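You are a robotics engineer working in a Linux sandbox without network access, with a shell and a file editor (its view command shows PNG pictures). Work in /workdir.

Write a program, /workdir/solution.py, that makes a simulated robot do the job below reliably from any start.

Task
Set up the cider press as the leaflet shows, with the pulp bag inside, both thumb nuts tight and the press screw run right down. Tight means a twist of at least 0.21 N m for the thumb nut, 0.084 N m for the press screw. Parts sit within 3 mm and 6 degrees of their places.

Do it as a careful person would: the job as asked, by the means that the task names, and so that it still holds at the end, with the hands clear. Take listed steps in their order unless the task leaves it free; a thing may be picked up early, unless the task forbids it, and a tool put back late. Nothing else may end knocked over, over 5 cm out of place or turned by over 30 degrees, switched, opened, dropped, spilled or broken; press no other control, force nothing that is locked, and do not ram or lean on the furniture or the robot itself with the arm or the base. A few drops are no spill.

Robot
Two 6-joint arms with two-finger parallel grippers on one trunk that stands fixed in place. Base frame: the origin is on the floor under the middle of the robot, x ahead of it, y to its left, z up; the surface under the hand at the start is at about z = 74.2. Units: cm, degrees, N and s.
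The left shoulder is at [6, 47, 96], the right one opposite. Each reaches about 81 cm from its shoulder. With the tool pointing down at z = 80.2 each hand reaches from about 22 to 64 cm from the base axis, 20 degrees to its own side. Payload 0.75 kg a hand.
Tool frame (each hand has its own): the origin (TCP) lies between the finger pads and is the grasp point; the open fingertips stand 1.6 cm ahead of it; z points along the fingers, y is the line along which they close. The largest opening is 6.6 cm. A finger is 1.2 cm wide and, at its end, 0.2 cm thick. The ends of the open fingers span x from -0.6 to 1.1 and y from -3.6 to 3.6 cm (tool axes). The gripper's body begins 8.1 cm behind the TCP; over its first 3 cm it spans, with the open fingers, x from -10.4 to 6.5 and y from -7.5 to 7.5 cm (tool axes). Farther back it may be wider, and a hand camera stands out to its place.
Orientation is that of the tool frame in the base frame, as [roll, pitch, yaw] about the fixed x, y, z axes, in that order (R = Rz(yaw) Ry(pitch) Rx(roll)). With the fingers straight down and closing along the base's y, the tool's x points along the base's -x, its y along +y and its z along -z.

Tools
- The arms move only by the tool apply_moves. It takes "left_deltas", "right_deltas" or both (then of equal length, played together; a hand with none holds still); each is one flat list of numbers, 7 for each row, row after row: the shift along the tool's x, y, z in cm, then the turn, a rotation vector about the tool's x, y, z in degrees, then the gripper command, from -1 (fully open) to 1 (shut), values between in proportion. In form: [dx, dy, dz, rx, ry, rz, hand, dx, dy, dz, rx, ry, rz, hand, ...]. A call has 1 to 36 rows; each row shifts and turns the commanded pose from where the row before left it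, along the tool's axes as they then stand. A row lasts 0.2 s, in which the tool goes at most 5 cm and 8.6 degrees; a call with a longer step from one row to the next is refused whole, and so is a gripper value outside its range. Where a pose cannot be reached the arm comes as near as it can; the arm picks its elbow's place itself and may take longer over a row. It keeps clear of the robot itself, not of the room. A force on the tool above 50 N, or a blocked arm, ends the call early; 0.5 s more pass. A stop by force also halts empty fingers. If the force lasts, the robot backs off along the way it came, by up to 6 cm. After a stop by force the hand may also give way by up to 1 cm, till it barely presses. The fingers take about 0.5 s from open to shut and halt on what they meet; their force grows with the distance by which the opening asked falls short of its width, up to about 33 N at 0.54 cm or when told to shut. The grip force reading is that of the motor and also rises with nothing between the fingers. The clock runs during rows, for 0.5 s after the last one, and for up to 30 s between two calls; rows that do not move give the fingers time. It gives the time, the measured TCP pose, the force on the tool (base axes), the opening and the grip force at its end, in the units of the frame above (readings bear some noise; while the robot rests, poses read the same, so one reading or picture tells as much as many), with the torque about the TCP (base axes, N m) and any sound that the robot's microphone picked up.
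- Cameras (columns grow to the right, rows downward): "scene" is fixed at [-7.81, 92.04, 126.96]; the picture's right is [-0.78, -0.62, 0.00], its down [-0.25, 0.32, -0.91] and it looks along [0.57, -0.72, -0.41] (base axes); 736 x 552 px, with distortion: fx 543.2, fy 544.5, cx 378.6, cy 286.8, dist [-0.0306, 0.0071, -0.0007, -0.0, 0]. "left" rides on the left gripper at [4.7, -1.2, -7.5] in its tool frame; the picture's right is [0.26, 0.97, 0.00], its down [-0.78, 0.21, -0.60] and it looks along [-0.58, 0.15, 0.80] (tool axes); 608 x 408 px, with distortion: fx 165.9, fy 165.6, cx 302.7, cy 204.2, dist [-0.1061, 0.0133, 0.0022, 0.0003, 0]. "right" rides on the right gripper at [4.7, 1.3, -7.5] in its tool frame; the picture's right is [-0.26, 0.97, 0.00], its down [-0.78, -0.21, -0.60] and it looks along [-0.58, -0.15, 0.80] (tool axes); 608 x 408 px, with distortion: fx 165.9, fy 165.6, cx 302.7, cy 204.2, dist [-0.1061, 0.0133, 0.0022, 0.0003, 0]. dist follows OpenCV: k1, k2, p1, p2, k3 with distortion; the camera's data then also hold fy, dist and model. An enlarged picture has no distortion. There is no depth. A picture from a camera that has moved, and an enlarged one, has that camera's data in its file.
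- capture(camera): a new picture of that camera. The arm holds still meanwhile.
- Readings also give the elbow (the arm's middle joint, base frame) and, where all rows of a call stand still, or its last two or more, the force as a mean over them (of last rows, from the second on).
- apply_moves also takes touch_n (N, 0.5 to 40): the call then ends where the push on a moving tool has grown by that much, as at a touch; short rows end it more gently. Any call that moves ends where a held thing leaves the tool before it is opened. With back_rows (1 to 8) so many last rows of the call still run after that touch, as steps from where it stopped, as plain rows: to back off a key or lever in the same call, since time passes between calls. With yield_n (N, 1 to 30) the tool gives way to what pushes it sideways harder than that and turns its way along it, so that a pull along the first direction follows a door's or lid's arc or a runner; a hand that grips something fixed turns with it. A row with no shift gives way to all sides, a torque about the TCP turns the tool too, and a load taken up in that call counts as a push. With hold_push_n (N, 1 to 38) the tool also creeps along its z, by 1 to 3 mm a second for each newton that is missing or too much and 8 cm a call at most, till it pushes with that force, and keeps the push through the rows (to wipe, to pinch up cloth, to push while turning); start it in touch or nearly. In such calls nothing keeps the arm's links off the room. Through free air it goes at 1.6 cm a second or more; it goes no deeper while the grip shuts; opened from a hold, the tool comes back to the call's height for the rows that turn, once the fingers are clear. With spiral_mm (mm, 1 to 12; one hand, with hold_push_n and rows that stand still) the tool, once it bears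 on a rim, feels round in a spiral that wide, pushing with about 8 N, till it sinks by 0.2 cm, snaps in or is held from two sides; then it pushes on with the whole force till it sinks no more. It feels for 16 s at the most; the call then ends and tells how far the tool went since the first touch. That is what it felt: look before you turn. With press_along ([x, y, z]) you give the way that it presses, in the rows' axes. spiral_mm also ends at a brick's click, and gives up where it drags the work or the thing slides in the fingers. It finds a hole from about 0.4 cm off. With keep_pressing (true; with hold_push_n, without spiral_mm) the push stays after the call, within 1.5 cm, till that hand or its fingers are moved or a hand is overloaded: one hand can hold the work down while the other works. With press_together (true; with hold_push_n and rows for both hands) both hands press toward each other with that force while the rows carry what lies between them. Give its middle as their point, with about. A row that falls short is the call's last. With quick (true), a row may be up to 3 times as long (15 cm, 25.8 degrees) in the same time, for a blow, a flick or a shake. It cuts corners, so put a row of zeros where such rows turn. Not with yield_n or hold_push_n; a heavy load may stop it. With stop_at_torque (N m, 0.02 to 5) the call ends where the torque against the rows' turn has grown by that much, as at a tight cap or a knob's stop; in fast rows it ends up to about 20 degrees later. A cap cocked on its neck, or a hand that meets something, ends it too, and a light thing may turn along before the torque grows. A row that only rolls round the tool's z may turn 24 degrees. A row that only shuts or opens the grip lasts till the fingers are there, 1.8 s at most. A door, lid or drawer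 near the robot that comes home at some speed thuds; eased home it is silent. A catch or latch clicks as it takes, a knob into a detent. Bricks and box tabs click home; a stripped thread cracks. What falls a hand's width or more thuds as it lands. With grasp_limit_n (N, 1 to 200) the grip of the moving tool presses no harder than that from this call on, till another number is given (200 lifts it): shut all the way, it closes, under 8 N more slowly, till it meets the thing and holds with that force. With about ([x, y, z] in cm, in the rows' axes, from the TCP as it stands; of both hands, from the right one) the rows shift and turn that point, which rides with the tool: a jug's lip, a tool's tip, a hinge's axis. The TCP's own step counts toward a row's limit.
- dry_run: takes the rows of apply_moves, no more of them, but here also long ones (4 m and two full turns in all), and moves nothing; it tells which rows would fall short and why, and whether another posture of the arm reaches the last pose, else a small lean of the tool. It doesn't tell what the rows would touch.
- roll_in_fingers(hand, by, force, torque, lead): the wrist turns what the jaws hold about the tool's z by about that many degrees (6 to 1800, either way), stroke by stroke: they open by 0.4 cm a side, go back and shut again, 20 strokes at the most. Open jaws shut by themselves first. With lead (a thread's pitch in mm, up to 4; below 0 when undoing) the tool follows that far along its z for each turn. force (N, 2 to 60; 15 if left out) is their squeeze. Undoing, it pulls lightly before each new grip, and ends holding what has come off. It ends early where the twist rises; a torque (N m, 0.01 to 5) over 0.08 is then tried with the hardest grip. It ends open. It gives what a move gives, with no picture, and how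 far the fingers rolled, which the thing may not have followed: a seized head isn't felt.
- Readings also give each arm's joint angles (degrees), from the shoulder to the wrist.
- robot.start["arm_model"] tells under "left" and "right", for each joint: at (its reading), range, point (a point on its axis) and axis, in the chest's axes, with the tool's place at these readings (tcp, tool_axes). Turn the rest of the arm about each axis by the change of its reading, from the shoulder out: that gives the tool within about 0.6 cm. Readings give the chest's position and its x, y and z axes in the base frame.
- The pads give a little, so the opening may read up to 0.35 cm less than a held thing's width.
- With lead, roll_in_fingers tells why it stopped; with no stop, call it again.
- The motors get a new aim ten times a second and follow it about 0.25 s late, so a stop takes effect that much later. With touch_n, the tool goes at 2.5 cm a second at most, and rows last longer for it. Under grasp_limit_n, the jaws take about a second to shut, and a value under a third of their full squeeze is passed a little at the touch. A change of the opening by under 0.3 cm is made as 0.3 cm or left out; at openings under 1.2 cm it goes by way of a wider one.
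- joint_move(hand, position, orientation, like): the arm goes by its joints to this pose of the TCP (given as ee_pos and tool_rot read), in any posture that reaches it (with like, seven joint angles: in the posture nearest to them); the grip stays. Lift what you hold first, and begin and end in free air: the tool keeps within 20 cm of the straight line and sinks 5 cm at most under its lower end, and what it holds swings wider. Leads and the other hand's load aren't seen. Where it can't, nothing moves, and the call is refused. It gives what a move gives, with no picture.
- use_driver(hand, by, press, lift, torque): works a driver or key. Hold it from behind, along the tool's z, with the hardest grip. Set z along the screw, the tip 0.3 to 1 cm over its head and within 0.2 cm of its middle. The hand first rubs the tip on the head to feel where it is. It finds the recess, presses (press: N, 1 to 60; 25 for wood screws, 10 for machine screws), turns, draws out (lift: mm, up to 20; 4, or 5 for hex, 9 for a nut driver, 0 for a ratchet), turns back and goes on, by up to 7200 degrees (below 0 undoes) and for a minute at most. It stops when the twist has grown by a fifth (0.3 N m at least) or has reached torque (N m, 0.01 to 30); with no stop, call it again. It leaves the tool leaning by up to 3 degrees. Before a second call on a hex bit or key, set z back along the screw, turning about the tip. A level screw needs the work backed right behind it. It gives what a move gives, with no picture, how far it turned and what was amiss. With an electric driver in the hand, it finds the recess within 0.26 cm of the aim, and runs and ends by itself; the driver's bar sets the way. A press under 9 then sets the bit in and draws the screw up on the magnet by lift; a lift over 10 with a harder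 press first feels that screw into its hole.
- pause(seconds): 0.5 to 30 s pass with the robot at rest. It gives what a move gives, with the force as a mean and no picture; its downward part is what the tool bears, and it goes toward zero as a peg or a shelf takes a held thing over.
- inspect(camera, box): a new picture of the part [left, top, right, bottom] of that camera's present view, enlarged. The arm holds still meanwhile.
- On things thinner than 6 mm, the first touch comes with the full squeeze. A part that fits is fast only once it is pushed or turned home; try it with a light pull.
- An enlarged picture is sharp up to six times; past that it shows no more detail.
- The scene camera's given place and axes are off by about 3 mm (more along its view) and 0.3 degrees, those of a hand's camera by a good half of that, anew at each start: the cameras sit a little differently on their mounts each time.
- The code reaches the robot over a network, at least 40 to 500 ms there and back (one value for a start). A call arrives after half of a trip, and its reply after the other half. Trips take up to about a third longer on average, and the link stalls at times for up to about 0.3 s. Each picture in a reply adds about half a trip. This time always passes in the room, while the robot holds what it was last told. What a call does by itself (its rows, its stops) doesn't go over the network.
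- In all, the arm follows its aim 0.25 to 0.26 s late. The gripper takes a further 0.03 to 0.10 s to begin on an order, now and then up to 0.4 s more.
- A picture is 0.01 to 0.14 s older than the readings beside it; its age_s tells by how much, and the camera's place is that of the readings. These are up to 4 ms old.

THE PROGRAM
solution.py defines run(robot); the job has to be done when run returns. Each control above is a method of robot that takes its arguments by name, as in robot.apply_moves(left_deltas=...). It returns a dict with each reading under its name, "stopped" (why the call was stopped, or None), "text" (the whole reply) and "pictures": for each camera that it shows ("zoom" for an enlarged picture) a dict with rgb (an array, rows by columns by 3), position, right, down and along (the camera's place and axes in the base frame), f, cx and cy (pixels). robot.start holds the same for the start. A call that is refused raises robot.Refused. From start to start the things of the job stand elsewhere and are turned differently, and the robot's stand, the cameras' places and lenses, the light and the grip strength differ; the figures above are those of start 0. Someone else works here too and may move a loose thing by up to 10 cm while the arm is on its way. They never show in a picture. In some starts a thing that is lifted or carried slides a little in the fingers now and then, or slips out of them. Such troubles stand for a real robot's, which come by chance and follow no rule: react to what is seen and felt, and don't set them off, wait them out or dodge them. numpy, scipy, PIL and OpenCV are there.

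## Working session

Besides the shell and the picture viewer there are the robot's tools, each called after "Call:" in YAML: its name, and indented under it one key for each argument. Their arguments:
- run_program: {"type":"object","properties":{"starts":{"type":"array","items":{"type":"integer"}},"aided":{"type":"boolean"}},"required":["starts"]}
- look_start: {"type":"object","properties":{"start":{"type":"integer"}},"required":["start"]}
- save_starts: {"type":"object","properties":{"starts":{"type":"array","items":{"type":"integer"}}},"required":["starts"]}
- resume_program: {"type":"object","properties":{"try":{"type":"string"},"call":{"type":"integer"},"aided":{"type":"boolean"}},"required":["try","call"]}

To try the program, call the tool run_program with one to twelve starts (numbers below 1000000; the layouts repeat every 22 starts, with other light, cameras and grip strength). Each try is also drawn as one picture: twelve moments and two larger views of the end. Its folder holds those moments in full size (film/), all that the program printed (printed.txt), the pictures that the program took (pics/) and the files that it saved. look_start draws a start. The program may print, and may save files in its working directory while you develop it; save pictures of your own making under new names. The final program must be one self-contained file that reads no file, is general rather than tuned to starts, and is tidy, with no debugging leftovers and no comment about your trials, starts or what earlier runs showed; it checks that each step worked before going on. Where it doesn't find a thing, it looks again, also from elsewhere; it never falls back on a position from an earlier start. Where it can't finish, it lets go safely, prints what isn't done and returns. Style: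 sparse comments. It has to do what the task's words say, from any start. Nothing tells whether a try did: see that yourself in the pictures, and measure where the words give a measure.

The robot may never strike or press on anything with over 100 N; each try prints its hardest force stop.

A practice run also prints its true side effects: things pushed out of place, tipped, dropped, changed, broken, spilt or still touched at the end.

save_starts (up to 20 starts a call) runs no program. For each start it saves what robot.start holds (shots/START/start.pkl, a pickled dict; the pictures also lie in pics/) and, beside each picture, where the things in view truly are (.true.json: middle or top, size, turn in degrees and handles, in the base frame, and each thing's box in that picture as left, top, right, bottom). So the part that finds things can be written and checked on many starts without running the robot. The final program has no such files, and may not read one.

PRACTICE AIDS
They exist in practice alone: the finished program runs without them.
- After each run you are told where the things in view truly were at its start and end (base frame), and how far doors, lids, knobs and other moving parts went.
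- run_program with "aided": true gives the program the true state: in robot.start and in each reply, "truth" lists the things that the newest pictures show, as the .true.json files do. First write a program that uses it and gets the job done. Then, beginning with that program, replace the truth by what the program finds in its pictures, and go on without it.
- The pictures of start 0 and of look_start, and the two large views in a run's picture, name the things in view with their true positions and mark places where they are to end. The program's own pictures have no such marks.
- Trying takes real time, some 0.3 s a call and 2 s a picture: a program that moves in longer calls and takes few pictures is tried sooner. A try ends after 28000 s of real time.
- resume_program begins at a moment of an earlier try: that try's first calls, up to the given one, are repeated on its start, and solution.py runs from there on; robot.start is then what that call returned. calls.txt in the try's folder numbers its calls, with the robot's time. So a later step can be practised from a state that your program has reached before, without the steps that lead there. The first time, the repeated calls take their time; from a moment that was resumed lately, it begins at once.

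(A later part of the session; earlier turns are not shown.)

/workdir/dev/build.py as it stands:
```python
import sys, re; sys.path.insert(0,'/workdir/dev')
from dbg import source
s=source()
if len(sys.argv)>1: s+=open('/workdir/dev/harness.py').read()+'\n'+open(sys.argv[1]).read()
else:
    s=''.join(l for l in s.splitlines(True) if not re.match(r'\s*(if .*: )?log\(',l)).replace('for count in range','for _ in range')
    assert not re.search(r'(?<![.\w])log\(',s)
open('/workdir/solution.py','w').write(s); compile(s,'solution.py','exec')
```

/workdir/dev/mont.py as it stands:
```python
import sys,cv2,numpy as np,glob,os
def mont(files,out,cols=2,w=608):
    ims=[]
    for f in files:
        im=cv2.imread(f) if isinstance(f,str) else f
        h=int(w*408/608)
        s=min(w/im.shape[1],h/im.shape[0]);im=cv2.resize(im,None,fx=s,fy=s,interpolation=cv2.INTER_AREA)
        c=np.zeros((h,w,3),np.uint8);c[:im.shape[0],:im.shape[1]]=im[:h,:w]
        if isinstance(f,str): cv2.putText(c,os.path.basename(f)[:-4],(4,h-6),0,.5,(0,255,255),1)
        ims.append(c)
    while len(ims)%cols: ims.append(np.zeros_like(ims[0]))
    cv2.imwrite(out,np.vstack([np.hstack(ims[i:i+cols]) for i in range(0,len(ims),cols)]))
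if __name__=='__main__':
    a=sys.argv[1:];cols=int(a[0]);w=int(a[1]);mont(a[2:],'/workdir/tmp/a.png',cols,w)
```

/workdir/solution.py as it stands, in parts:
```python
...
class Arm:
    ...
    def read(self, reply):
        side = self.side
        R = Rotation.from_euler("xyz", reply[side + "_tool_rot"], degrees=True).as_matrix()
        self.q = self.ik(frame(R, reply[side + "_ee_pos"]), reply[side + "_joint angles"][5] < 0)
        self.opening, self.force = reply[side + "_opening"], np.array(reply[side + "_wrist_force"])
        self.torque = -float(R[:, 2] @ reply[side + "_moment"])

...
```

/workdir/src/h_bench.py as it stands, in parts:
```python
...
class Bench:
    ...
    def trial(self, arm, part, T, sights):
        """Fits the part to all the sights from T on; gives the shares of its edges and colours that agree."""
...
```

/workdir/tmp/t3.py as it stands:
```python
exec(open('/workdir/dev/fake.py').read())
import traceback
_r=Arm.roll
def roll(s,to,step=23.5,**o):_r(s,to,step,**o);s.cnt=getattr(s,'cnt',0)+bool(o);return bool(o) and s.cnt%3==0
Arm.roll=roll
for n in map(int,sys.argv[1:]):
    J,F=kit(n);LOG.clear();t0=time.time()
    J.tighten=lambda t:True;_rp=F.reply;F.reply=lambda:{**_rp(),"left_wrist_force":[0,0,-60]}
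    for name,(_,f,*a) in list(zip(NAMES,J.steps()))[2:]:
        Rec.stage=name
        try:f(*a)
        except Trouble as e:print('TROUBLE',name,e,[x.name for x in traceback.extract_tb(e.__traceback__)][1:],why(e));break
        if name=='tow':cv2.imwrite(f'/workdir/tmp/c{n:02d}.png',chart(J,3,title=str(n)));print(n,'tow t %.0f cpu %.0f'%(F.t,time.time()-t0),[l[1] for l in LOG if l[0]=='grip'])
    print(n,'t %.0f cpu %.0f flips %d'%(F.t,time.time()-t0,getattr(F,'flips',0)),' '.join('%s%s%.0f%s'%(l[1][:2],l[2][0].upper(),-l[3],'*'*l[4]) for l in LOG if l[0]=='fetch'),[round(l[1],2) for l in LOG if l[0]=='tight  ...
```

View /workdir/runs/050_start162/film.png

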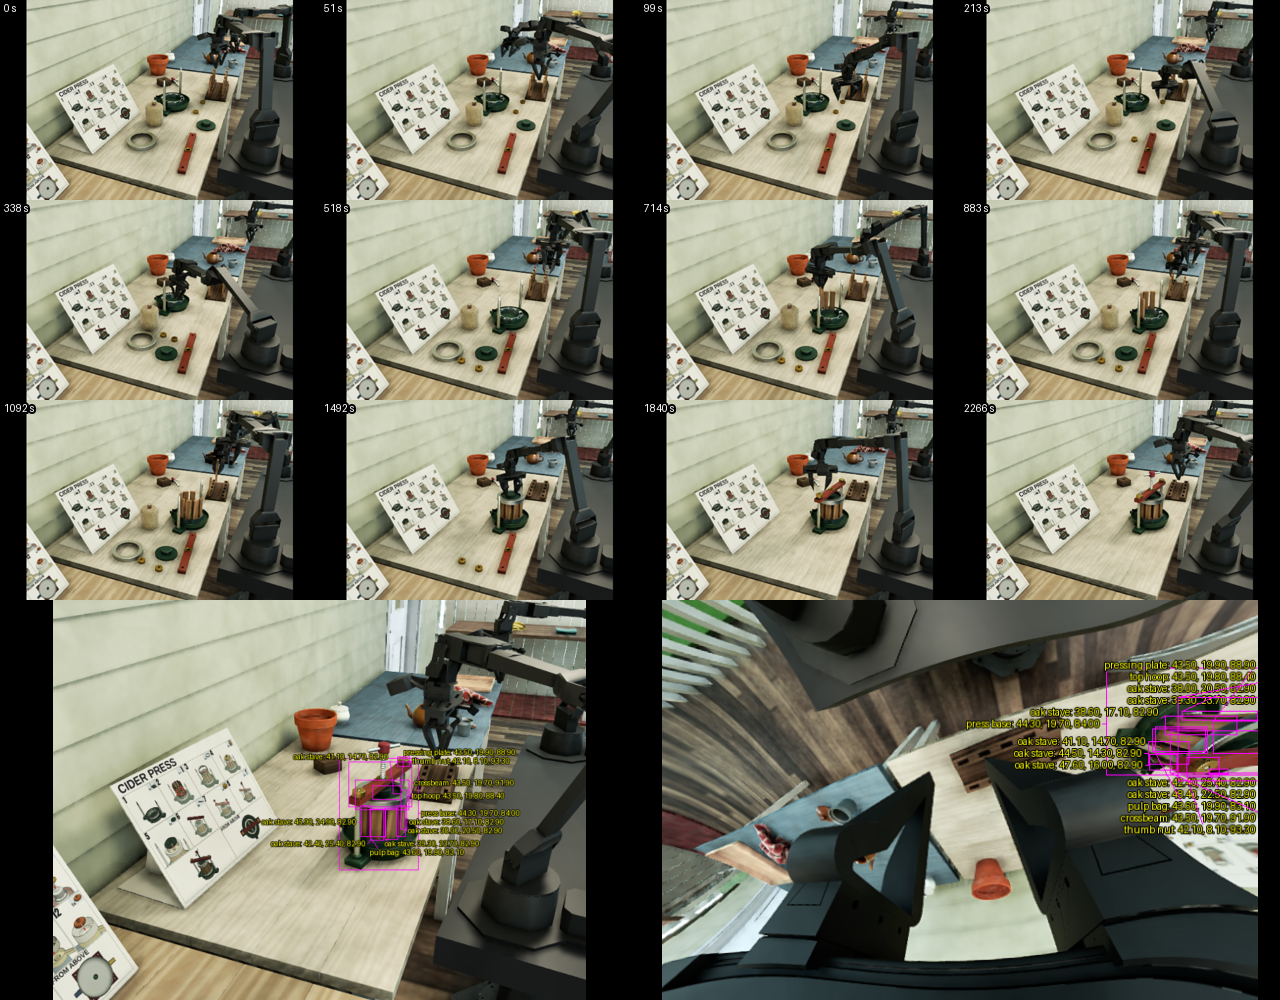

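```bash
cd /workdir; grep -n "sides" src/*.py | cut -c1-170; grep -n "Bench.trial\|\.trial" dev/*.py tmp/t3.py | cut -c1-100; df -h . | tail -1
```

```text
src/c_view.py:103:        sides = np.zeros((2, len(p)), int)
src/c_view.py:107:            sides = material[1:]
src/c_view.py:109:                step = RANK[sides[0]] - RANK[sides[1]]
src/c_view.py:112:            keep = (near[0] > far - 0.12) & ((sides != UNKNOWN) | (near[1:] > far + 2.5)).all(0)
src/c_view.py:113:            keep &= (sides[0] != sides[1]) | crease | (jump & (sides[0] == WOOD))
src/c_view.py:117:        self.sides = sides[:, keep]
src/h_bench.py:283:        """Looks from several sides for the part near this point; tells whether it is found."""
dev/harness.py:102:def _trial(s, arm, part, T, sights, _t=Bench.trial):
dev/harness.py:107:Bench.trial = _trial
/dev/vda        252G   38G   44G  47% /
```

```bash
cd /workdir && sed -n 105,125p src/c_view.py && grep -n "sides" src/*.py | head -30 && grep -n "trial" src/*.py dev/*.py && wc -l solution.py && cmp solution.py bak/clean_050.py
```

```text
            D = np.r_[(P - eye) / far[:, None], view.rays(np.r_[uv + 1.2 * normal, uv - 1.2 * normal])]
            near, material, _ = (a.reshape(3, -1) for a in first_hit(placed, eye, D))
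            sides = material[1:]
            with np.errstate(invalid="ignore"):
                step = RANK[sides[0]] - RANK[sides[1]]
                sign = np.where(np.abs(step) >= 2, np.sign(step), 0)
                jump = np.abs(near[1] - near[2]) > 1.5
            keep = (near[0] > far - 0.12) & ((sides != UNKNOWN) | (near[1:] > far + 2.5)).all(0)
            keep &= (sides[0] != sides[1]) | crease | (jump & (sides[0] == WOOD))
        self.view = view
        self.p, self.uv, self.normal, self.far, self.sign, self.line = (
            a[keep] for a in (p, uv, normal, far, sign, line_id))
        self.sides = sides[:, keep]

    def __len__(self):
        return len(self.p)

    def best_shift(self, spread, slack):
        """The shift in pixels, likely under the covariance spread, that lays the points best on edges."""
        reach = int(min(3.5 * np.sqrt(spread.diagonal().max()), 200)) + 2
        score = np.zeros((2 * reach + 1,) * 2, np.float32)
src/c_view.py:103:        sides = np.zeros((2, len(p)), int)
src/c_view.py:107:            sides = material[1:]
src/c_view.py:109:                step = RANK[sides[0]] - RANK[sides[1]]
src/c_view.py:112:            keep = (near[0] > far - 0.12) & ((sides != UNKNOWN) | (near[1:] > far + 2.5)).all(0)
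src/c_view.py:113:            keep &= (sides[0] != sides[1]) | crease | (jump & (sides[0] == WOOD))
src/c_view.py:117:        self.sides = sides[:, keep]
src/h_bench.py:283:        """Looks from several sides for the part near this point; tells whether it is found."""
src/h_bench.py:245:    def trial(self, arm, part, T, sights):
src/h_bench.py:255:        log("trial", part.name, part.body().mean(0), part.pose()[2, :3], np.round(results, 2).T.tolist())
src/h_bench.py:271:            share, likeness = self.trial(arm, part, T, sights)
dev/harness.py:102:def _trial(s, arm, part, T, sights, _t=Bench.trial):
dev/harness.py:106:    log('     trial', terr(part)); return r
dev/harness.py:107:Bench.trial = _trial
dev/reg.py:29:    tr=[a for a in L if a[0]=='trial']; S=[a for a in L if a[0]=='score']
2611 solution.py
```

```bash
cd /workdir && sed -n 92,118p src/c_view.py && sed -n 240,282p src/h_bench.py && grep -n "\.sides" -r src dev | head
```

```text
        P = at(T, p * scale)
        uv, J = view.slopes(P)
        t = t @ T[:3, :3].T
        along = np.einsum("nij,nj->ni", J, t / np.linalg.norm(t, axis=1)[:, None])
        length = np.linalg.norm(along, axis=1) + 1e-9
        normal = np.c_[along[:, 1], -along[:, 0]] / length[:, None]
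        far = np.linalg.norm(P - eye, axis=1)
        keep = view.inside(uv) & ((P - eye) @ view.T[:3, 2] > 0.42 * far) & (length > 0.15 * view.f[0] / far)
        p, P, uv, normal, far, line_id, crease = (a[keep] for a in (p, P, uv, normal, far, line_id, crease))
        sign = np.zeros(len(p))
        keep = np.zeros(len(p), bool)
        sides = np.zeros((2, len(p)), int)
        if len(p):
            D = np.r_[(P - eye) / far[:, None], view.rays(np.r_[uv + 1.2 * normal, uv - 1.2 * normal])]
            near, material, _ = (a.reshape(3, -1) for a in first_hit(placed, eye, D))
            sides = material[1:]
            with np.errstate(invalid="ignore"):
                step = RANK[sides[0]] - RANK[sides[1]]
                sign = np.where(np.abs(step) >= 2, np.sign(step), 0)
                jump = np.abs(near[1] - near[2]) > 1.5
            keep = (near[0] > far - 0.12) & ((sides != UNKNOWN) | (near[1:] > far + 2.5)).all(0)
            keep &= (sides[0] != sides[1]) | crease | (jump & (sides[0] == WOOD))
        self.view = view
        self.p, self.uv, self.normal, self.far, self.sign, self.line = (
            a[keep] for a in (p, uv, normal, far, sign, line_id))
        self.sides = sides[:, keep]

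                log("candidate", part.name, score)
                if self.confirm(self.scout(T[:3, 3]), part, T):
                    return True
        return False

    def trial(self, arm, part, T, sights):
        """Fits the part to all the sights from T on; gives the shares of its edges and colours that agree."""
        belief, q, results = self.belief, arm.q, []
        self.lay(part, T)
        for sight in sights + sights[:1]:
            arm.q = sight.q
            belief.fade(arm.flex, 0.5, arm.FLEX)
            share = belief.observe(arm, sight.view, [part], 0.35)[part]
            results.append((share, sight.likeness(arm, [part, *self.aboard(part)])))
        arm.q = q
        log("trial", part.name, part.body().mean(0), part.pose()[2, :3], np.round(results, 2).T.tolist())
        return np.mean(sorted(results[1:])[-3:], 0)

    def identify(self, arm, part, sights, middle, hints=()):
        """Puts the part at the pose near this point that agrees best with the sights, if any does."""
        belief, zone = self.belief, middle[:2] + [[-20, -20], [20, 20]]
        haze = part not in (self.base, self.rack) and Silhouettes(part, sights)
        poses = [moved(T, -self.table * UP) for T in hints]
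        if haze:
            poses += haze.guesses(self.top, zone, middle[2] - self.table + 17, 0.5)
        if part not in self.staves:
            poses += [sight.candidates(part, zone, 1)[0][1] for sight in sights]
        x, P = belief.x, belief.P
        best = (-np.inf, x, P, part.parent, part.start, False)
        for k, T in enumerate(poses):
            belief.x, belief.P = x.copy(), P.copy()
            share, likeness = self.trial(arm, part, T, sights)
            fill, hinted = haze and haze.score(part.local()), k < len(hints)
            erect = part.pose()[2, 2]
            score = 2 * share + 0.5 * likeness + 0.5 * max(fill, 0) + 0.15 * hinted + 0.25 * (erect > 0.9)
            log("score", score, fill)
            plain = share > 0.8 or share > 0.45 and likeness > 0.25 and (hinted or fill >= 0)
            if plain and score > best[0] and not (part.heavy and erect < -0.3 or self.mistaken(part)):
                best = (score, belief.x, belief.P, None, part.start, True)
        _, belief.x, belief.P, part.parent, part.start, part.known = best
        log("search", part.name, best[0], part.body().mean(0), part.pose()[2, :3])

    def search(self, part, middle, hints=(), final=False):
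src/c_view.py:117:        self.sides = sides[:, keep]
```

```bash
cd /workdir && export OMP_NUM_THREADS=1 OPENBLAS_NUM_THREADS=1 && python3 - <<'E'
import re
p='src/c_view.py'; s=open(p).read()
s=s.replace("        self.sides = sides[:, keep]\n","").replace("        sides = np.zeros((2, len(p)), int)\n","")
open(p,'w').write(s)
p='src/h_bench.py'; s=open(p).read()
s=s.replace("def trial(self","def fit_sights(self").replace("self.trial(","self.fit_sights(")
open(p,'w').write(s)
p='dev/harness.py'; s=open(p).read()
s=s.replace("Bench.trial","Bench.fit_sights")
open(p,'w').write(s)
E
python3 dev/build.py && diff solution.py bak/clean_050.py; python3 -m pyflakes solution.py 2>&1 | head; timeout 500 python3 tmp/t3.py 139 | tail -20
```

```text
326a327
>         sides = np.zeros((2, len(p)), int)
339a341
>         self.sides = sides[:, keep]
1455c1457
<     def fit_sights(self, arm, part, T, sights):
---
>     def trial(self, arm, part, T, sights):
1480c1482
<             share, likeness = self.fit_sights(arm, part, T, sights)
---
>             share, likeness = self.trial(arm, part, T, sights)
python3.13: No module named pyflakes
139 tow t 138 cpu 7 ['nut', 'nut', 'beam']
s9 hover best -0.3; start [ 35.   3. 104.] base 3.3/3.3 room 34 [-52.  24.  61. -11.  82.  25.]; end [31.  6. 91.] stave 0.6/0.6 room 46 [-61.  20.  92.   7.  58. -45.]; mid [31.  6. 96.] stave 0.6/0.6 room 53 minroom 6
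139 t 1351 cpu 33 flips 2 stR0 stR0 stR0 stR0 stR0 stR1 stR0 stR1 stR0 stR1 hoL1 baL0 plL0 beL1 nuL1 nuL1 scR2 [np.float64(-0.33)]
```

Call:
run_program:
  starts: [20,21,172,173,174,175,176,177,178,179,180,181]

```text
start 20: the program ran to its end; ended at 1876 s after 1074 calls; force stops 0; side effects: none; picture: runs/051_start20/film.png
truly, at the start (base frame, cm): press base middle [51.0, 3.8, 82.6], turned 80.0 degrees; oak stave middle [29.8, -15.4, 80.0], turned -98.0 degrees; oak stave middle [29.0, -20.7, 80.0], turned -98.0 degrees; oak stave middle [28.3, -26.0, 80.0], turned -98.0 degrees; oak stave middle [27.6, -31.3, 80.0], turned -98.0 degrees; oak stave middle [26.9, -36.7, 80.0], turned -98.0 degrees; oak stave middle [37.3, -16.4, 80.0], turned -98.0 degrees; oak stave middle [36.6, -21.7, 80.0], turned -98.0 degrees; oak stave middle [35.9, -27.1, 80.0], turned -98.0 degrees; oak stave middle [35.2, -32.4, 80.0], turned -98.0 degrees; oak stave middle [34.5, -37.7, 80.0], turned -98.0 degrees; top hoop middle [61.8, 41.0, 74.2], turned -168.0 degrees; pulp bag middle [63.9, 24.8, 79.2], turned 178.0 degrees; pressing plate middle [46.6, 27.2, 74.6], turned -1.0 degrees; crossbeam middle [33.5, 31.5, 74.2], turned -89.0 degrees; thumb nut middle [33.5, -3.4, 73.9], turned -167.0 degrees
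truly, at the end (base frame, cm): press base middle [38.5, 7.1, 82.6], turned 50.0 degrees; oak stave middle [32.7, 8.0, 81.5], turned 86.0 degrees; oak stave middle [36.7, 12.6, 81.5], turned 13.0 degrees; oak stave middle [42.4, 10.3, 81.5], turned -58.0 degrees; oak stave middle [42.0, 4.2, 81.5], turned -131.0 degrees; oak stave middle [35.9, 2.7, 81.5], turned -23.0 degrees; oak stave middle [33.4, 4.8, 81.5], turned -59.0 degrees; oak stave middle [34.0, 10.9, 81.5], turned 50.0 degrees; oak stave middle [39.9, 12.4, 81.5], turned -22.0 degrees; oak stave middle [43.2, 7.1, 81.5], turned -94.0 degrees; oak stave middle [39.2, 2.4, 81.5], turned -166.0 degrees; top hoop middle [38.0, 7.5, 86.6], turned 125.0 degrees; pulp bag middle [37.8, 7.6, 81.6], turned 150.0 degrees; pressing plate middle [38.0, 7.5, 87.1], turned -31.0 degrees; crossbeam middle [38.1, 7.6, 89.9], turned -130.0 degrees; thumb nut middle [30.8, -0.8, 91.2], turned -127.0 degrees
The press is set up.

start 21: the program ran to its end; ended at 2186 s after 1184 calls; force stops 0; side effects: none; picture: runs/051_start21/film.png
truly, at the start (base frame, cm): press base middle [49.8, 4.0, 83.3], turned -84.0 degrees; oak stave middle [27.7, -17.1, 80.6], turned -84.0 degrees; oak stave middle [28.3, -22.7, 80.6], turned -84.0 degrees; oak stave middle [28.9, -28.3, 80.6], turned -84.0 degrees; oak stave middle [29.5, -33.9, 80.6], turned -84.0 degrees; oak stave middle [30.1, -39.5, 80.6], turned -84.0 degrees; oak stave middle [35.7, -16.2, 80.6], turned -84.0 degrees; oak stave middle [36.3, -21.8, 80.6], turned -84.0 degrees; oak stave middle [36.9, -27.4, 80.6], turned -84.0 degrees; oak stave middle [37.5, -33.0, 80.6], turned -84.0 degrees; oak stave middle [38.1, -38.7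, 80.6], turned -84.0 degrees; top hoop middle [53.0, 45.7, 74.5], turned -137.0 degrees; pulp bag middle [46.7, 25.4, 79.8], turned -104.0 degrees; pressing plate middle [36.2, 42.5, 75.0], turned -2.0 degrees; crossbeam middle [27.5, 37.4, 74.5], turned 93.0 degrees; thumb nut middle [32.3, 12.6, 74.3], turned -55.0 degrees
truly, at the end (base frame, cm): press base middle [36.3, 14.8, 83.3], turned -93.0 degrees; oak stave middle [32.4, 11.7, 82.2], turned -57.0 degrees; oak stave middle [32.8, 18.3, 82.2], turned 51.0 degrees; oak stave middle [39.1, 19.9, 82.2], turned -21.0 degrees; oak stave middle [42.6, 14.4, 82.2], turned -93.0 degrees; oak stave middle [38.5, 9.4, 82.2], turned -165.0 degrees; oak stave middle [35.1, 9.6, 82.2], turned 159.0 degrees; oak stave middle [31.6, 14.9, 82.3], turned 87.0 degrees; oak stave middle [35.6, 20.1, 82.2], turned 15.0 degrees; oak stave middle [41.8, 17.7, 82.2], turned -57.0 degrees; oak stave middle [41.4, 11.2, 82.2], turned -129.0 degrees; top hoop middle [37.1, 14.7, 87.6], turned 172.0 degrees; pulp bag middle [37.2, 14.6, 82.4], turned -135.0 degrees; pressing plate middle [37.1, 14.8, 88.1], turned -54.0 degrees; crossbeam middle [37.1, 14.8, 91.0], turned -93.0 degrees; thumb nut middle [36.4, 3.2, 92.4], turned 0.0 degrees
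the nut slipped from the left hand.
the nut slipped from the left hand.
the nut slipped from the left hand.
the base is not where it was.
the screw slipped from the right hand.
The press is set up.

start 172: the program ran to its end; ended at 2144 s after 1165 calls; force stops 0; side effects: none; picture: runs/051_start172/film.png
truly, at the start (base frame, cm): press base middle [57.8, -0.2, 84.7], turned -95.0 degrees; oak stave middle [41.3, -17.3, 82.0], turned -112.0 degrees; oak stave middle [39.2, -22.5, 82.0], turned -112.0 degrees; oak stave middle [37.1, -27.7, 82.0], turned -112.0 degrees; oak stave middle [34.9, -32.9, 82.0], turned -112.0 degrees; oak stave middle [32.8, -38.1, 82.0], turned -112.0 degrees; oak stave middle [48.8, -20.3, 82.0], turned -112.0 degrees; oak stave middle [46.6, -25.5, 82.0], turned -112.0 degrees; oak stave middle [44.5, -30.7, 82.0], turned -112.0 degrees; oak stave middle [42.4, -35.9, 82.0], turned -112.0 degrees; oak stave middle [40.2, -41.1, 82.0], turned -112.0 degrees; top hoop middle [63.1, 43.0, 75.9], turned 99.0 degrees; pulp bag middle [69.3, 25.0, 81.1], turned 63.0 degrees; pressing plate middle [51.5, 25.7, 76.4], turned -95.0 degrees; crossbeam middle [39.0, 28.3, 75.9], turned -100.0 degrees; thumb nut middle [41.3, 6.9, 75.7], turned -53.0 degrees
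truly, at the end (base frame, cm): press base middle [44.2, 17.7, 84.7], turned -113.0 degrees; oak stave middle [39.5, 16.1, 83.6], turned 103.0 degrees; oak stave middle [42.0, 22.1, 83.6], turned 31.0 degrees; oak stave middle [48.5, 21.5, 83.6], turned -41.0 degrees; oak stave middle [50.0, 15.2, 83.6], turned -113.0 degrees; oak stave middle [44.5, 11.8, 83.6], turned -6.0 degrees; oak stave middle [41.3, 13.1, 83.6], turned -41.0 degrees; oak stave middle [39.8, 19.5, 83.6], turned 67.0 degrees; oak stave middle [45.4, 22.9, 83.6], turned -3.0 degrees; oak stave middle [50.3, 18.6, 83.6], turned -77.0 degrees; oak stave middle [47.7, 12.7, 83.6], turned -149.0 degrees; top hoop middle [44.9, 17.4, 89.0], turned 24.0 degrees; pulp bag middle [44.8, 17.4, 83.7], turned 47.0 degrees; pressing plate middle [45.0, 17.4, 89.4], turned -104.0 degrees; crossbeam middle [45.0, 17.4, 92.4], turned -113.0 degrees; thumb nut middle [49.4, 28.0, 93.7], turned -30.0 degrees
the bag is not where it was.
the nut slipped from the left hand.
the nut slipped from the left hand.
The press is set up.

start 173: the program ran to its end; ended at 1933 s after 1174 calls; force stops 0; side effects: none; picture: runs/051_start173/film.png
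truly, at the start (base frame, cm): press base middle [45.6, 6.6, 83.3], turned -90.0 degrees; oak stave middle [35.3, -18.5, 80.7], turned -91.0 degrees; oak stave middle [35.2, -23.8, 80.7], turned -91.0 degrees; oak stave middle [35.1, -29.1, 80.7], turned -91.0 degrees; oak stave middle [34.9, -34.4, 80.7], turned -91.0 degrees; oak stave middle [34.8, -39.8, 80.7], turned -91.0 degrees; oak stave middle [42.9, -18.6, 80.7], turned -91.0 degrees; oak stave middle [42.8, -24.0, 80.7], turned -91.0 degrees; oak stave middle [42.7, -29.3, 80.7], turned -91.0 degrees; oak stave middle [42.5, -34.6, 80.7], turned -91.0 degrees; oak stave middle [42.4, -40.0, 80.7], turned -91.0 degrees; top hoop middle [46.0, 52.6, 75.0], turned -17.0 degrees; pulp bag middle [58.9, 27.4, 79.9], turned -49.0 degrees; pressing plate middle [44.4, 34.0, 75.4], turned -147.0 degrees; crossbeam middle [27.9, 52.2, 75.0], turned -88.0 degrees; thumb nut middle [30.6, 24.3, 74.7], turned 150.0 degrees
truly, at the end (base frame, cm): press base middle [35.8, 13.7, 83.3], turned -90.0 degrees; oak stave middle [32.3, 10.6, 82.2], turned -54.0 degrees; oak stave middle [32.4, 16.8, 82.2], turned 54.0 degrees; oak stave middle [38.2, 18.6, 82.2], turned -18.0 degrees; oak stave middle [41.8, 13.7, 82.2], turned -90.0 degrees; oak stave middle [38.2, 8.7, 82.2], turned -161.0 degrees; oak stave middle [34.9, 8.7, 82.2], turned 162.0 degrees; oak stave middle [31.4, 13.7, 82.2], turned 90.0 degrees; oak stave middle [35.0, 18.7, 82.2], turned 18.0 degrees; oak stave middle [40.8, 16.8, 82.2], turned -54.0 degrees; oak stave middle [40.8, 10.6, 82.2], turned -126.0 degrees; top hoop middle [36.6, 13.7, 87.3], turned -88.0 degrees; pulp bag middle [36.7, 13.6, 82.4], turned -77.0 degrees; pressing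 plate middle [36.6, 13.6, 87.8], turned -177.0 degrees; crossbeam middle [36.6, 13.8, 90.6], turned -90.0 degrees; thumb nut middle [36.6, 24.7, 91.9], turned -85.0 degrees
the right hand met something.
the screw sits badly in the left hand.
the screw is not where it was.
The press is set up.

start 174: the program ran to its end; ended at 1823 s after 1093 calls; force stops 0; side effects: none; picture: runs/051_start174/film.png
truly, at the start (base frame, cm): press base middle [51.0, 3.8, 82.6], turned 80.0 degrees; oak stave middle [29.8, -15.4, 80.0], turned -98.0 degrees; oak stave middle [29.0, -20.7, 80.0], turned -98.0 degrees; oak stave middle [28.3, -26.0, 80.0], turned -98.0 degrees; oak stave middle [27.6, -31.3, 80.0], turned -98.0 degrees; oak stave middle [26.9, -36.7, 80.0], turned -98.0 degrees; oak stave middle [37.3, -16.4, 80.0], turned -98.0 degrees; oak stave middle [36.6, -21.7, 80.0], turned -98.0 degrees; oak stave middle [35.9, -27.1, 80.0], turned -98.0 degrees; oak stave middle [35.2, -32.4, 80.0], turned -98.0 degrees; oak stave middle [34.5, -37.7, 80.0], turned -98.0 degrees; top hoop middle [61.8, 41.0, 74.2], turned -168.0 degrees; pulp bag middle [63.9, 24.8, 79.2], turned 178.0 degrees; pressing plate middle [46.6, 27.2, 74.6], turned -1.0 degrees; crossbeam middle [33.5, 31.5, 74.2], turned -89.0 degrees; thumb nut middle [33.5, -3.4, 73.9], turned -167.0 degrees
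truly, at the end (base frame, cm): press base middle [37.7, 6.8, 82.6], turned 46.0 degrees; oak stave middle [31.9, 8.0, 81.5], turned 82.0 degrees; oak stave middle [36.2, 12.5, 81.5], turned 10.0 degrees; oak stave middle [41.8, 9.9, 81.5], turned -62.0 degrees; oak stave middle [41.0, 3.7, 81.5], turned -133.0 degrees; oak stave middle [34.9, 2.6, 81.5], turned -25.0 degrees; oak stave middle [32.6, 4.9, 81.5], turned -61.0 degrees; oak stave middle [33.3, 11.0, 81.5], turned 45.0 degrees; oak stave middle [39.5, 12.1, 81.5], turned -25.0 degrees; oak stave middle [42.4, 6.7, 81.5], turned -98.0 degrees; oak stave middle [38.2, 2.1, 81.5], turned -170.0 degrees; top hoop middle [37.2, 7.3, 86.6], turned 122.0 degrees; pulp bag middle [37.3, 7.5, 81.6], turned 125.0 degrees; pressing plate middle [37.1, 7.4, 87.1], turned -28.0 degrees; crossbeam middle [37.2, 7.3, 89.9], turned -134.0 degrees; thumb nut middle [29.6, -0.6, 91.2], turned -128.0 degrees
no clear way for the right arm.
the stave is not where it was.
the plate slipped from the left hand.
The press is set up.

start 175: the program ran to its end; ended at 1843 s after 1099 calls; force stops 0; side effects: none; picture: runs/051_start175/film.png
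truly, at the start (base frame, cm): press base middle [49.8, 4.0, 83.3], turned -84.0 degrees; oak stave middle [27.7, -17.1, 80.6], turned -84.0 degrees; oak stave middle [28.3, -22.7, 80.6], turned -84.0 degrees; oak stave middle [28.9, -28.3, 80.6], turned -84.0 degrees; oak stave middle [29.5, -33.9, 80.6], turned -84.0 degrees; oak stave middle [30.1, -39.5, 80.6], turned -84.0 degrees; oak stave middle [35.7, -16.2, 80.6], turned -84.0 degrees; oak stave middle [36.3, -21.8, 80.6], turned -84.0 degrees; oak stave middle [36.9, -27.4, 80.6], turned -84.0 degrees; oak stave middle [37.5, -33.0, 80.6], turned -84.0 degrees; oak stave middle [38.1, -38.7, 80.6], turned -84.0 degrees; top hoop middle [53.0, 45.7, 74.5], turned -137.0 degrees; pulp bag middle [46.7, 25.4, 79.8], turned -104.0 degrees; pressing plate middle [36.2, 42.5, 75.0], turned -2.0 degrees; crossbeam middle [27.5, 37.4, 74.5], turned 93.0 degrees; thumb nut middle [32.3, 12.6, 74.3], turned -55.0 degrees
truly, at the end (base frame, cm): press base middle [38.5, 15.7, 83.3], turned -98.0 degrees; oak stave middle [34.4, 12.9, 82.2], turned -62.0 degrees; oak stave middle [35.3, 19.4, 82.2], turned 45.0 degrees; oak stave middle [41.8, 20.4, 82.2], turned -26.0 degrees; oak stave middle [44.7, 14.8, 82.2], turned -99.0 degrees; oak stave middle [40.2, 10.1, 82.2], turned -171.0 degrees; oak stave middle [36.8, 10.6, 82.2], turned -26.0 degrees; oak stave middle [33.8, 16.4, 82.2], turned 82.0 degrees; oak stave middle [38.4, 21.0, 82.2], turned 9.0 degrees; oak stave middle [44.2, 18.1, 82.2], turned -62.0 degrees; oak stave middle [43.3, 11.7, 82.2], turned -134.0 degrees; top hoop middle [39.3, 15.6, 87.6], turned -177.0 degrees; pulp bag middle [39.3, 15.6, 82.4], turned -112.0 degrees; pressing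 plate middle [39.2, 15.5, 88.1], turned -40.0 degrees; crossbeam middle [39.3, 15.6, 91.0], turned 82.0 degrees; thumb nut middle [37.6, 4.1, 92.4], turned 7.0 degrees
the nut slipped from the left hand.
The press is set up.

start 176: the program ran to its end; ended at 1929 s after 1141 calls; force stops 0; side effects: none; picture: runs/051_start176/film.png
truly, at the start (base frame, cm): press base middle [60.3, 6.2, 83.4], turned -91.0 degrees; oak stave middle [37.2, -3.8, 80.8], turned -89.0 degrees; oak stave middle [37.3, -9.1, 80.8], turned -89.0 degrees; oak stave middle [37.4, -14.3, 80.8], turned -89.0 degrees; oak stave middle [37.5, -19.6, 80.8], turned -89.0 degrees; oak stave middle [37.7, -24.9, 80.8], turned -89.0 degrees; oak stave middle [44.7, -3.6, 80.8], turned -89.0 degrees; oak stave middle [44.8, -8.9, 80.8], turned -89.0 degrees; oak stave middle [44.9, -14.2, 80.8], turned -89.0 degrees; oak stave middle [45.1, -19.4, 80.8], turned -89.0 degrees; oak stave middle [45.2, -24.7, 80.8], turned -89.0 degrees; top hoop middle [60.3, 52.0, 75.1], turned 32.0 degrees; pulp bag middle [66.6, 29.7, 80.0], turned -49.0 degrees; pressing plate middle [50.4, 32.7, 75.6], turned 7.0 degrees; crossbeam middle [41.3, 33.7, 75.1], turned -88.0 degrees; thumb nut middle [42.4, 10.6, 74.9], turned 137.0 degrees
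truly, at the end (base frame, cm): press base middle [46.1, 19.3, 83.4], turned -97.0 degrees; oak stave middle [42.3, 16.7, 82.3], turned 119.0 degrees; oak stave middle [43.0, 22.8, 82.3], turned 47.0 degrees; oak stave middle [49.0, 24.0, 82.3], turned -25.0 degrees; oak stave middle [52.0, 18.6, 82.3], turned -97.0 degrees; oak stave middle [47.8, 14.1, 82.3], turned -169.0 degrees; oak stave middle [44.7, 14.5, 82.3], turned -25.0 degrees; oak stave middle [41.7, 19.9, 82.3], turned 82.0 degrees; oak stave middle [45.9, 24.3, 82.3], turned 11.0 degrees; oak stave middle [51.4, 21.7, 82.3], turned -61.0 degrees; oak stave middle [50.6, 15.7, 82.3], turned -133.0 degrees; top hoop middle [46.9, 19.2, 87.4], turned 20.0 degrees; pulp bag middle [46.9, 19.2, 82.5], turned -71.0 degrees; pressing plate middle [46.8, 19.2, 87.8], turned -9.0 degrees; crossbeam middle [46.9, 19.2, 90.6], turned -97.0 degrees; thumb nut middle [45.5, 8.5, 91.8], turned -159.0 degrees
the bag slipped from the left hand.
the base is not where it was.
The press is set up.

start 177: the program ran to its end; ended at 1780 s after 1066 calls; force stops 0; side effects: none; picture: runs/051_start177/film.png
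truly, at the start (base frame, cm): press base middle [52.5, 7.9, 82.4], turned -89.0 degrees; oak stave middle [33.3, -12.5, 79.9], turned -98.0 degrees; oak stave middle [32.7, -17.7, 79.9], turned -98.0 degrees; oak stave middle [32.0, -22.8, 79.9], turned -98.0 degrees; oak stave middle [31.3, -28.0, 79.9], turned -98.0 degrees; oak stave middle [30.6, -33.1, 79.9], turned -98.0 degrees; oak stave middle [40.7, -13.5, 79.9], turned -98.0 degrees; oak stave middle [40.0, -18.7, 79.9], turned -98.0 degrees; oak stave middle [39.3, -23.8, 79.9], turned -98.0 degrees; oak stave middle [38.6, -28.9, 79.9], turned -98.0 degrees; oak stave middle [37.9, -34.1, 79.9], turned -98.0 degrees; top hoop middle [53.6, 55.7, 74.3], turned 44.0 degrees; pulp bag middle [58.7, 27.2, 79.1], turned -85.0 degrees; pressing plate middle [47.2, 32.5, 74.7], turned 85.0 degrees; crossbeam middle [33.4, 32.3, 74.3], turned 102.0 degrees; thumb nut middle [32.3, 14.9, 74.1], turned -18.0 degrees
truly, at the end (base frame, cm): press base middle [41.2, 13.5, 82.4], turned -107.0 degrees; oak stave middle [37.1, 11.6, 81.4], turned 109.0 degrees; oak stave middle [38.9, 17.4, 81.4], turned 37.0 degrees; oak stave middle [46.8, 11.7, 81.4], turned -107.0 degrees; oak stave middle [42.0, 8.1, 81.4], turned -179.0 degrees; oak stave middle [39.0, 9.0, 81.4], turned -35.0 degrees; oak stave middle [37.1, 14.8, 81.4], turned 72.0 degrees; oak stave middle [41.9, 18.3, 81.4], turned 1.0 degrees; oak stave middle [46.8, 14.9, 81.4], turned -71.0 degrees; oak stave middle [45.0, 9.1, 81.4], turned -143.0 degrees; top hoop middle [41.9, 13.2, 86.4], turned -2.0 degrees; pulp bag middle [42.0, 13.2, 81.5], turned -106.0 degrees; pressing plate middle [42.0, 13.2, 86.8], turned 58.0 degrees; crossbeam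 middle [42.0, 13.3, 89.5], turned 73.0 degrees; thumb nut middle [45.1, 23.4, 90.8], turned -33.0 degrees; thumb nut middle [38.8, 3.0, 90.8], turned 163.0 degrees
The press is set up.

start 178: the program ran to its end; ended at 1856 s after 1076 calls; force stops 1, the hardest at 52 N; side effects: none; picture: runs/051_start178/film.png
truly, at the start (base frame, cm): press base middle [51.8, 10.3, 83.3], turned -10.0 degrees; oak stave middle [24.3, -15.6, 80.7], turned -78.0 degrees; oak stave middle [25.4, -20.9, 80.7], turned -78.0 degrees; oak stave middle [26.5, -26.1, 80.7], turned -78.0 degrees; oak stave middle [27.6, -31.3, 80.7], turned -78.0 degrees; oak stave middle [28.7, -36.6, 80.7], turned -78.0 degrees; oak stave middle [31.8, -14.1, 80.7], turned -78.0 degrees; oak stave middle [32.9, -19.3, 80.7], turned -78.0 degrees; oak stave middle [34.0, -24.5, 80.7], turned -78.0 degrees; oak stave middle [35.1, -29.8, 80.7], turned -78.0 degrees; oak stave middle [36.2, -35.0, 80.7], turned -78.0 degrees; top hoop middle [26.8, 56.7, 74.9], turned 154.0 degrees; pulp bag middle [38.7, 36.7, 79.9], turned 176.0 degrees; pressing plate middle [46.5, 57.5, 75.3], turned 9.0 degrees; crossbeam middle [22.9, 23.2, 74.9], turned -76.0 degrees; thumb nut middle [31.3, -1.0, 74.7], turned 18.0 degrees
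truly, at the end (base frame, cm): press base middle [42.1, 17.4, 83.3], turned 16.0 degrees; oak stave middle [37.7, 21.4, 82.2], turned 52.0 degrees; oak stave middle [43.7, 23.1, 82.2], turned -20.0 degrees; oak stave middle [47.1, 18.0, 82.2], turned -92.0 degrees; oak stave middle [43.3, 13.1, 82.2], turned -164.0 degrees; oak stave middle [37.5, 15.3, 82.2], turned -56.0 degrees; oak stave middle [36.6, 18.4, 82.2], turned -92.0 degrees; oak stave middle [40.4, 23.2, 82.2], turned 17.0 degrees; oak stave middle [46.2, 21.1, 82.2], turned -54.0 degrees; oak stave middle [46.0, 14.9, 82.2], turned -128.0 degrees; oak stave middle [40.1, 13.3, 82.2], turned 160.0 degrees; top hoop middle [41.9, 18.2, 87.3], turned 34.0 degrees; pulp bag middle [41.9, 18.3, 82.4], turned 152.0 degrees; pressing plate middle [41.8, 18.1, 87.7], turned -54.0 degrees; crossbeam middle [41.8, 18.2, 90.6], turned -164.0 degrees; thumb nut middle [52.4, 21.2, 91.9], turned 75.0 degrees
the right hand met something.
The press is set up.

start 179: the program ran to its end; ended at 1716 s after 1054 calls; force stops 0; side effects: none; picture: runs/051_start179/film.png
truly, at the start (base frame, cm): press base middle [54.2, -3.7, 84.6], turned -90.0 degrees; oak stave middle [30.3, -25.0, 81.9], turned -91.0 degrees; oak stave middle [30.2, -30.5, 81.9], turned -91.0 degrees; oak stave middle [30.0, -36.1, 81.9], turned -91.0 degrees; oak stave middle [29.9, -41.7, 81.9], turned -91.0 degrees; oak stave middle [29.8, -47.3, 81.9], turned -91.0 degrees; oak stave middle [38.3, -25.2, 81.9], turned -91.0 degrees; oak stave middle [38.2, -30.8, 81.9], turned -91.0 degrees; oak stave middle [38.0, -36.3, 81.9], turned -91.0 degrees; oak stave middle [37.9, -41.9, 81.9], turned -91.0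 degrees; oak stave middle [37.7, -47.5, 81.9], turned -91.0 degrees; top hoop middle [50.4, 35.6, 75.9], turned 144.0 degrees; pulp bag middle [58.9, 18.1, 81.0], turned -170.0 degrees; pressing plate middle [44.5, 19.8, 76.3], turned 173.0 degrees; crossbeam middle [33.9, 24.2, 75.9], turned -86.0 degrees; thumb nut middle [36.7, 4.2, 75.6], turned -29.0 degrees
truly, at the end (base frame, cm): press base middle [35.9, 9.0, 84.6], turned -124.0 degrees; oak stave middle [31.1, 8.4, 83.5], turned 91.0 degrees; oak stave middle [34.7, 13.8, 83.5], turned 20.0 degrees; oak stave middle [40.9, 12.0, 83.5], turned -52.0 degrees; oak stave middle [41.1, 5.5, 83.5], turned -124.0 degrees; oak stave middle [35.0, 3.3, 83.5], turned -16.0 degrees; oak stave middle [32.2, 5.2, 83.5], turned -52.0 degrees; oak stave middle [32.0, 11.7, 83.5], turned 56.0 degrees; oak stave middle [38.1, 13.9, 83.5], turned -16.0 degrees; oak stave middle [42.0, 8.8, 83.5], turned -88.0 degrees; oak stave middle [38.4, 3.4, 83.5], turned -160.0 degrees; top hoop middle [36.5, 8.5, 88.8], turned 96.0 degrees; pulp bag middle [36.4, 8.6, 83.6], turned 169.0 degrees; pressing plate middle [36.5, 8.6, 89.3], turned 174.0 degrees; crossbeam middle [36.6, 8.6, 92.2], turned -124.0 degrees; thumb nut middle [30.1, -0.9, 93.5], turned 110.0 degrees
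The press is set up.

start 180: the program ran to its end; ended at 2052 s after 1248 calls; force stops 0; side effects: none; picture: runs/051_start180/film.png
truly, at the start (base frame, cm): press base middle [46.7, -2.8, 84.7], turned -91.0 degrees; oak stave middle [26.7, -26.6, 82.0], turned -85.0 degrees; oak stave middle [27.2, -32.4, 82.0], turned -85.0 degrees; oak stave middle [27.7, -38.1, 82.0], turned -85.0 degrees; oak stave middle [28.2, -43.8, 82.0], turned -85.0 degrees; oak stave middle [28.7, -49.5, 82.0], turned -85.0 degrees; oak stave middle [34.9, -26.0, 82.0], turned -85.0 degrees; oak stave middle [35.4, -31.7, 82.0], turned -85.0 degrees; oak stave middle [35.8, -37.4, 82.0], turned -85.0 degrees; oak stave middle [36.3, -43.1, 82.0], turned -85.0 degrees; oak stave middle [36.8, -48.8, 82.0], turned -85.0 degrees; top hoop middle [46.6, 34.9, 75.8], turned 5.0 degrees; pulp bag middle [59.6, 17.7, 81.1], turned -82.0 degrees; pressing plate middle [45.3, 19.5, 76.3], turned -93.0 degrees; crossbeam middle [33.1, 30.6, 75.8], turned 85.0 degrees; thumb nut middle [31.0, 4.8, 75.5], turned -114.0 degrees
truly, at the end (base frame, cm): press base middle [36.7, 13.5, 84.7], turned -115.0 degrees; oak stave middle [31.9, 12.0, 83.6], turned 101.0 degrees; oak stave middle [34.7, 18.0, 83.6], turned 29.0 degrees; oak stave middle [41.2, 17.3, 83.6], turned -43.0 degrees; oak stave middle [42.5, 10.8, 83.6], turned -116.0 degrees; oak stave middle [36.8, 7.6, 83.6], turned -7.0 degrees; oak stave middle [33.6, 9.0, 83.6], turned -43.0 degrees; oak stave middle [32.3, 15.5, 83.6], turned 65.0 degrees; oak stave middle [38.1, 18.7, 83.6], turned -7.0 degrees; oak stave middle [42.9, 14.2, 83.6], turned -79.0 degrees; oak stave middle [40.1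, 8.2, 83.6], turned -150.0 degrees; top hoop middle [37.3, 13.2, 89.1], turned -43.0 degrees; pulp bag middle [37.5, 13.2, 83.8], turned -97.0 degrees; pressing plate middle [37.3, 13.1, 89.5], turned -104.0 degrees; crossbeam middle [37.5, 13.0, 92.6], turned -115.0 degrees; thumb nut middle [42.3, 23.8, 93.9], turned -88.0 degrees
the nut is not where it was.
the hoop slipped from the left hand.
the hoop slipped from the left hand.
the beam slipped from the left hand.
The press is set up.

start 181: the program ran to its end; ended at 2305 s after 1098 calls; force stops 0; side effects: none; picture: runs/051_start181/film.png
truly, at the start (base frame, cm): press base middle [42.0, 2.3, 83.1], turned -95.0 degrees; oak stave middle [26.6, -23.2, 80.4], turned -77.0 degrees; oak stave middle [27.9, -28.6, 80.4], turned -77.0 degrees; oak stave middle [29.1, -34.0, 80.4], turned -77.0 degrees; oak stave middle [30.4, -39.4, 80.4], turned -77.0 degrees; oak stave middle [31.6, -44.7, 80.4], turned -77.0 degrees; oak stave middle [34.3, -21.4, 80.4], turned -77.0 degrees; oak stave middle [35.6, -26.8, 80.4], turned -77.0 degrees; oak stave middle [36.8, -32.2, 80.4], turned -77.0 degrees; oak stave middle [38.1, -37.6, 80.4], turned -77.0 degrees; oak stave middle [39.3, -43.0, 80.4], turned -77.0 degrees; top hoop middle [44.8, 45.0, 74.4], turned -153.0 degrees; pulp bag middle [54.1, 25.0, 79.6], turned -54.0 degrees; pressing plate middle [39.8, 23.9, 74.9], turned -113.0 degrees; crossbeam middle [28.0, 36.8, 74.4], turned 92.0 degrees; thumb nut middle [27.8, 9.9, 74.2], turned -16.0 degrees
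truly, at the end (base frame, cm): press base middle [35.4, 11.2, 83.1], turned -107.0 degrees; oak stave middle [41.2, 12.8, 82.0], turned -71.0 degrees; oak stave middle [39.4, 6.6, 82.0], turned -143.0 degrees; oak stave middle [33.1, 6.4, 82.0], turned 146.0 degrees; oak stave middle [31.0, 12.5, 82.0], turned 73.0 degrees; oak stave middle [36.0, 16.4, 82.0], turned 1.0 degrees; oak stave middle [39.2, 15.5, 82.0], turned -35.0 degrees; oak stave middle [41.4, 9.4, 82.0], turned -107.0 degrees; oak stave middle [36.3, 5.5, 82.0], turned -179.0 degrees; oak stave middle [31.1, 9.2, 82.0], turned -71.0 degrees; oak stave middle [32.8, 15.3, 82.0], turned 38.0 degrees; top hoop middle [36.1, 10.9, 87.3], turned 157.0 degrees; pulp bag middle [36.3, 10.8, 82.1], turned -80.0 degrees; pressing plate middle [36.2, 11.0, 87.7], turned -97.0 degrees; crossbeam middle [36.2, 10.9, 90.6], turned -106.0 degrees; thumb nut middle [39.4, 21.8, 91.9], turned 6.0 degrees
the nut is not where it was.
the stave is not where it was.
the base is not where it was.
The press is set up.
```

```bash
cd /workdir && cp solution.py bak/clean_051.py && rm -rf bak/src_051 && cp -r src bak/src_051 && ls -d runs/051_* && python3 dev/mont.py 4 480 $(for r in runs/051_*; do ls $r/film/* | tail -1; done) && ls runs/051_start177 runs/051_start177/film
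```

```text
runs/051_start172
runs/051_start173
runs/051_start174
runs/051_start175
runs/051_start176
runs/051_start177
runs/051_start178
runs/051_start179
runs/051_start180
runs/051_start181
runs/051_start20
runs/051_start21
runs/051_start177:
calls.txt
film
film.png
pics
printed.txt
solution.py

runs/051_start177/film:
00_0s.png
01_51s.png
02_101s.png
03_166s.png
04_265s.png
05_408s.png
06_659s.png
07_813s.png
08_1003s.png
09_1236s.png
10_1524s.png
11_1780s.png
```

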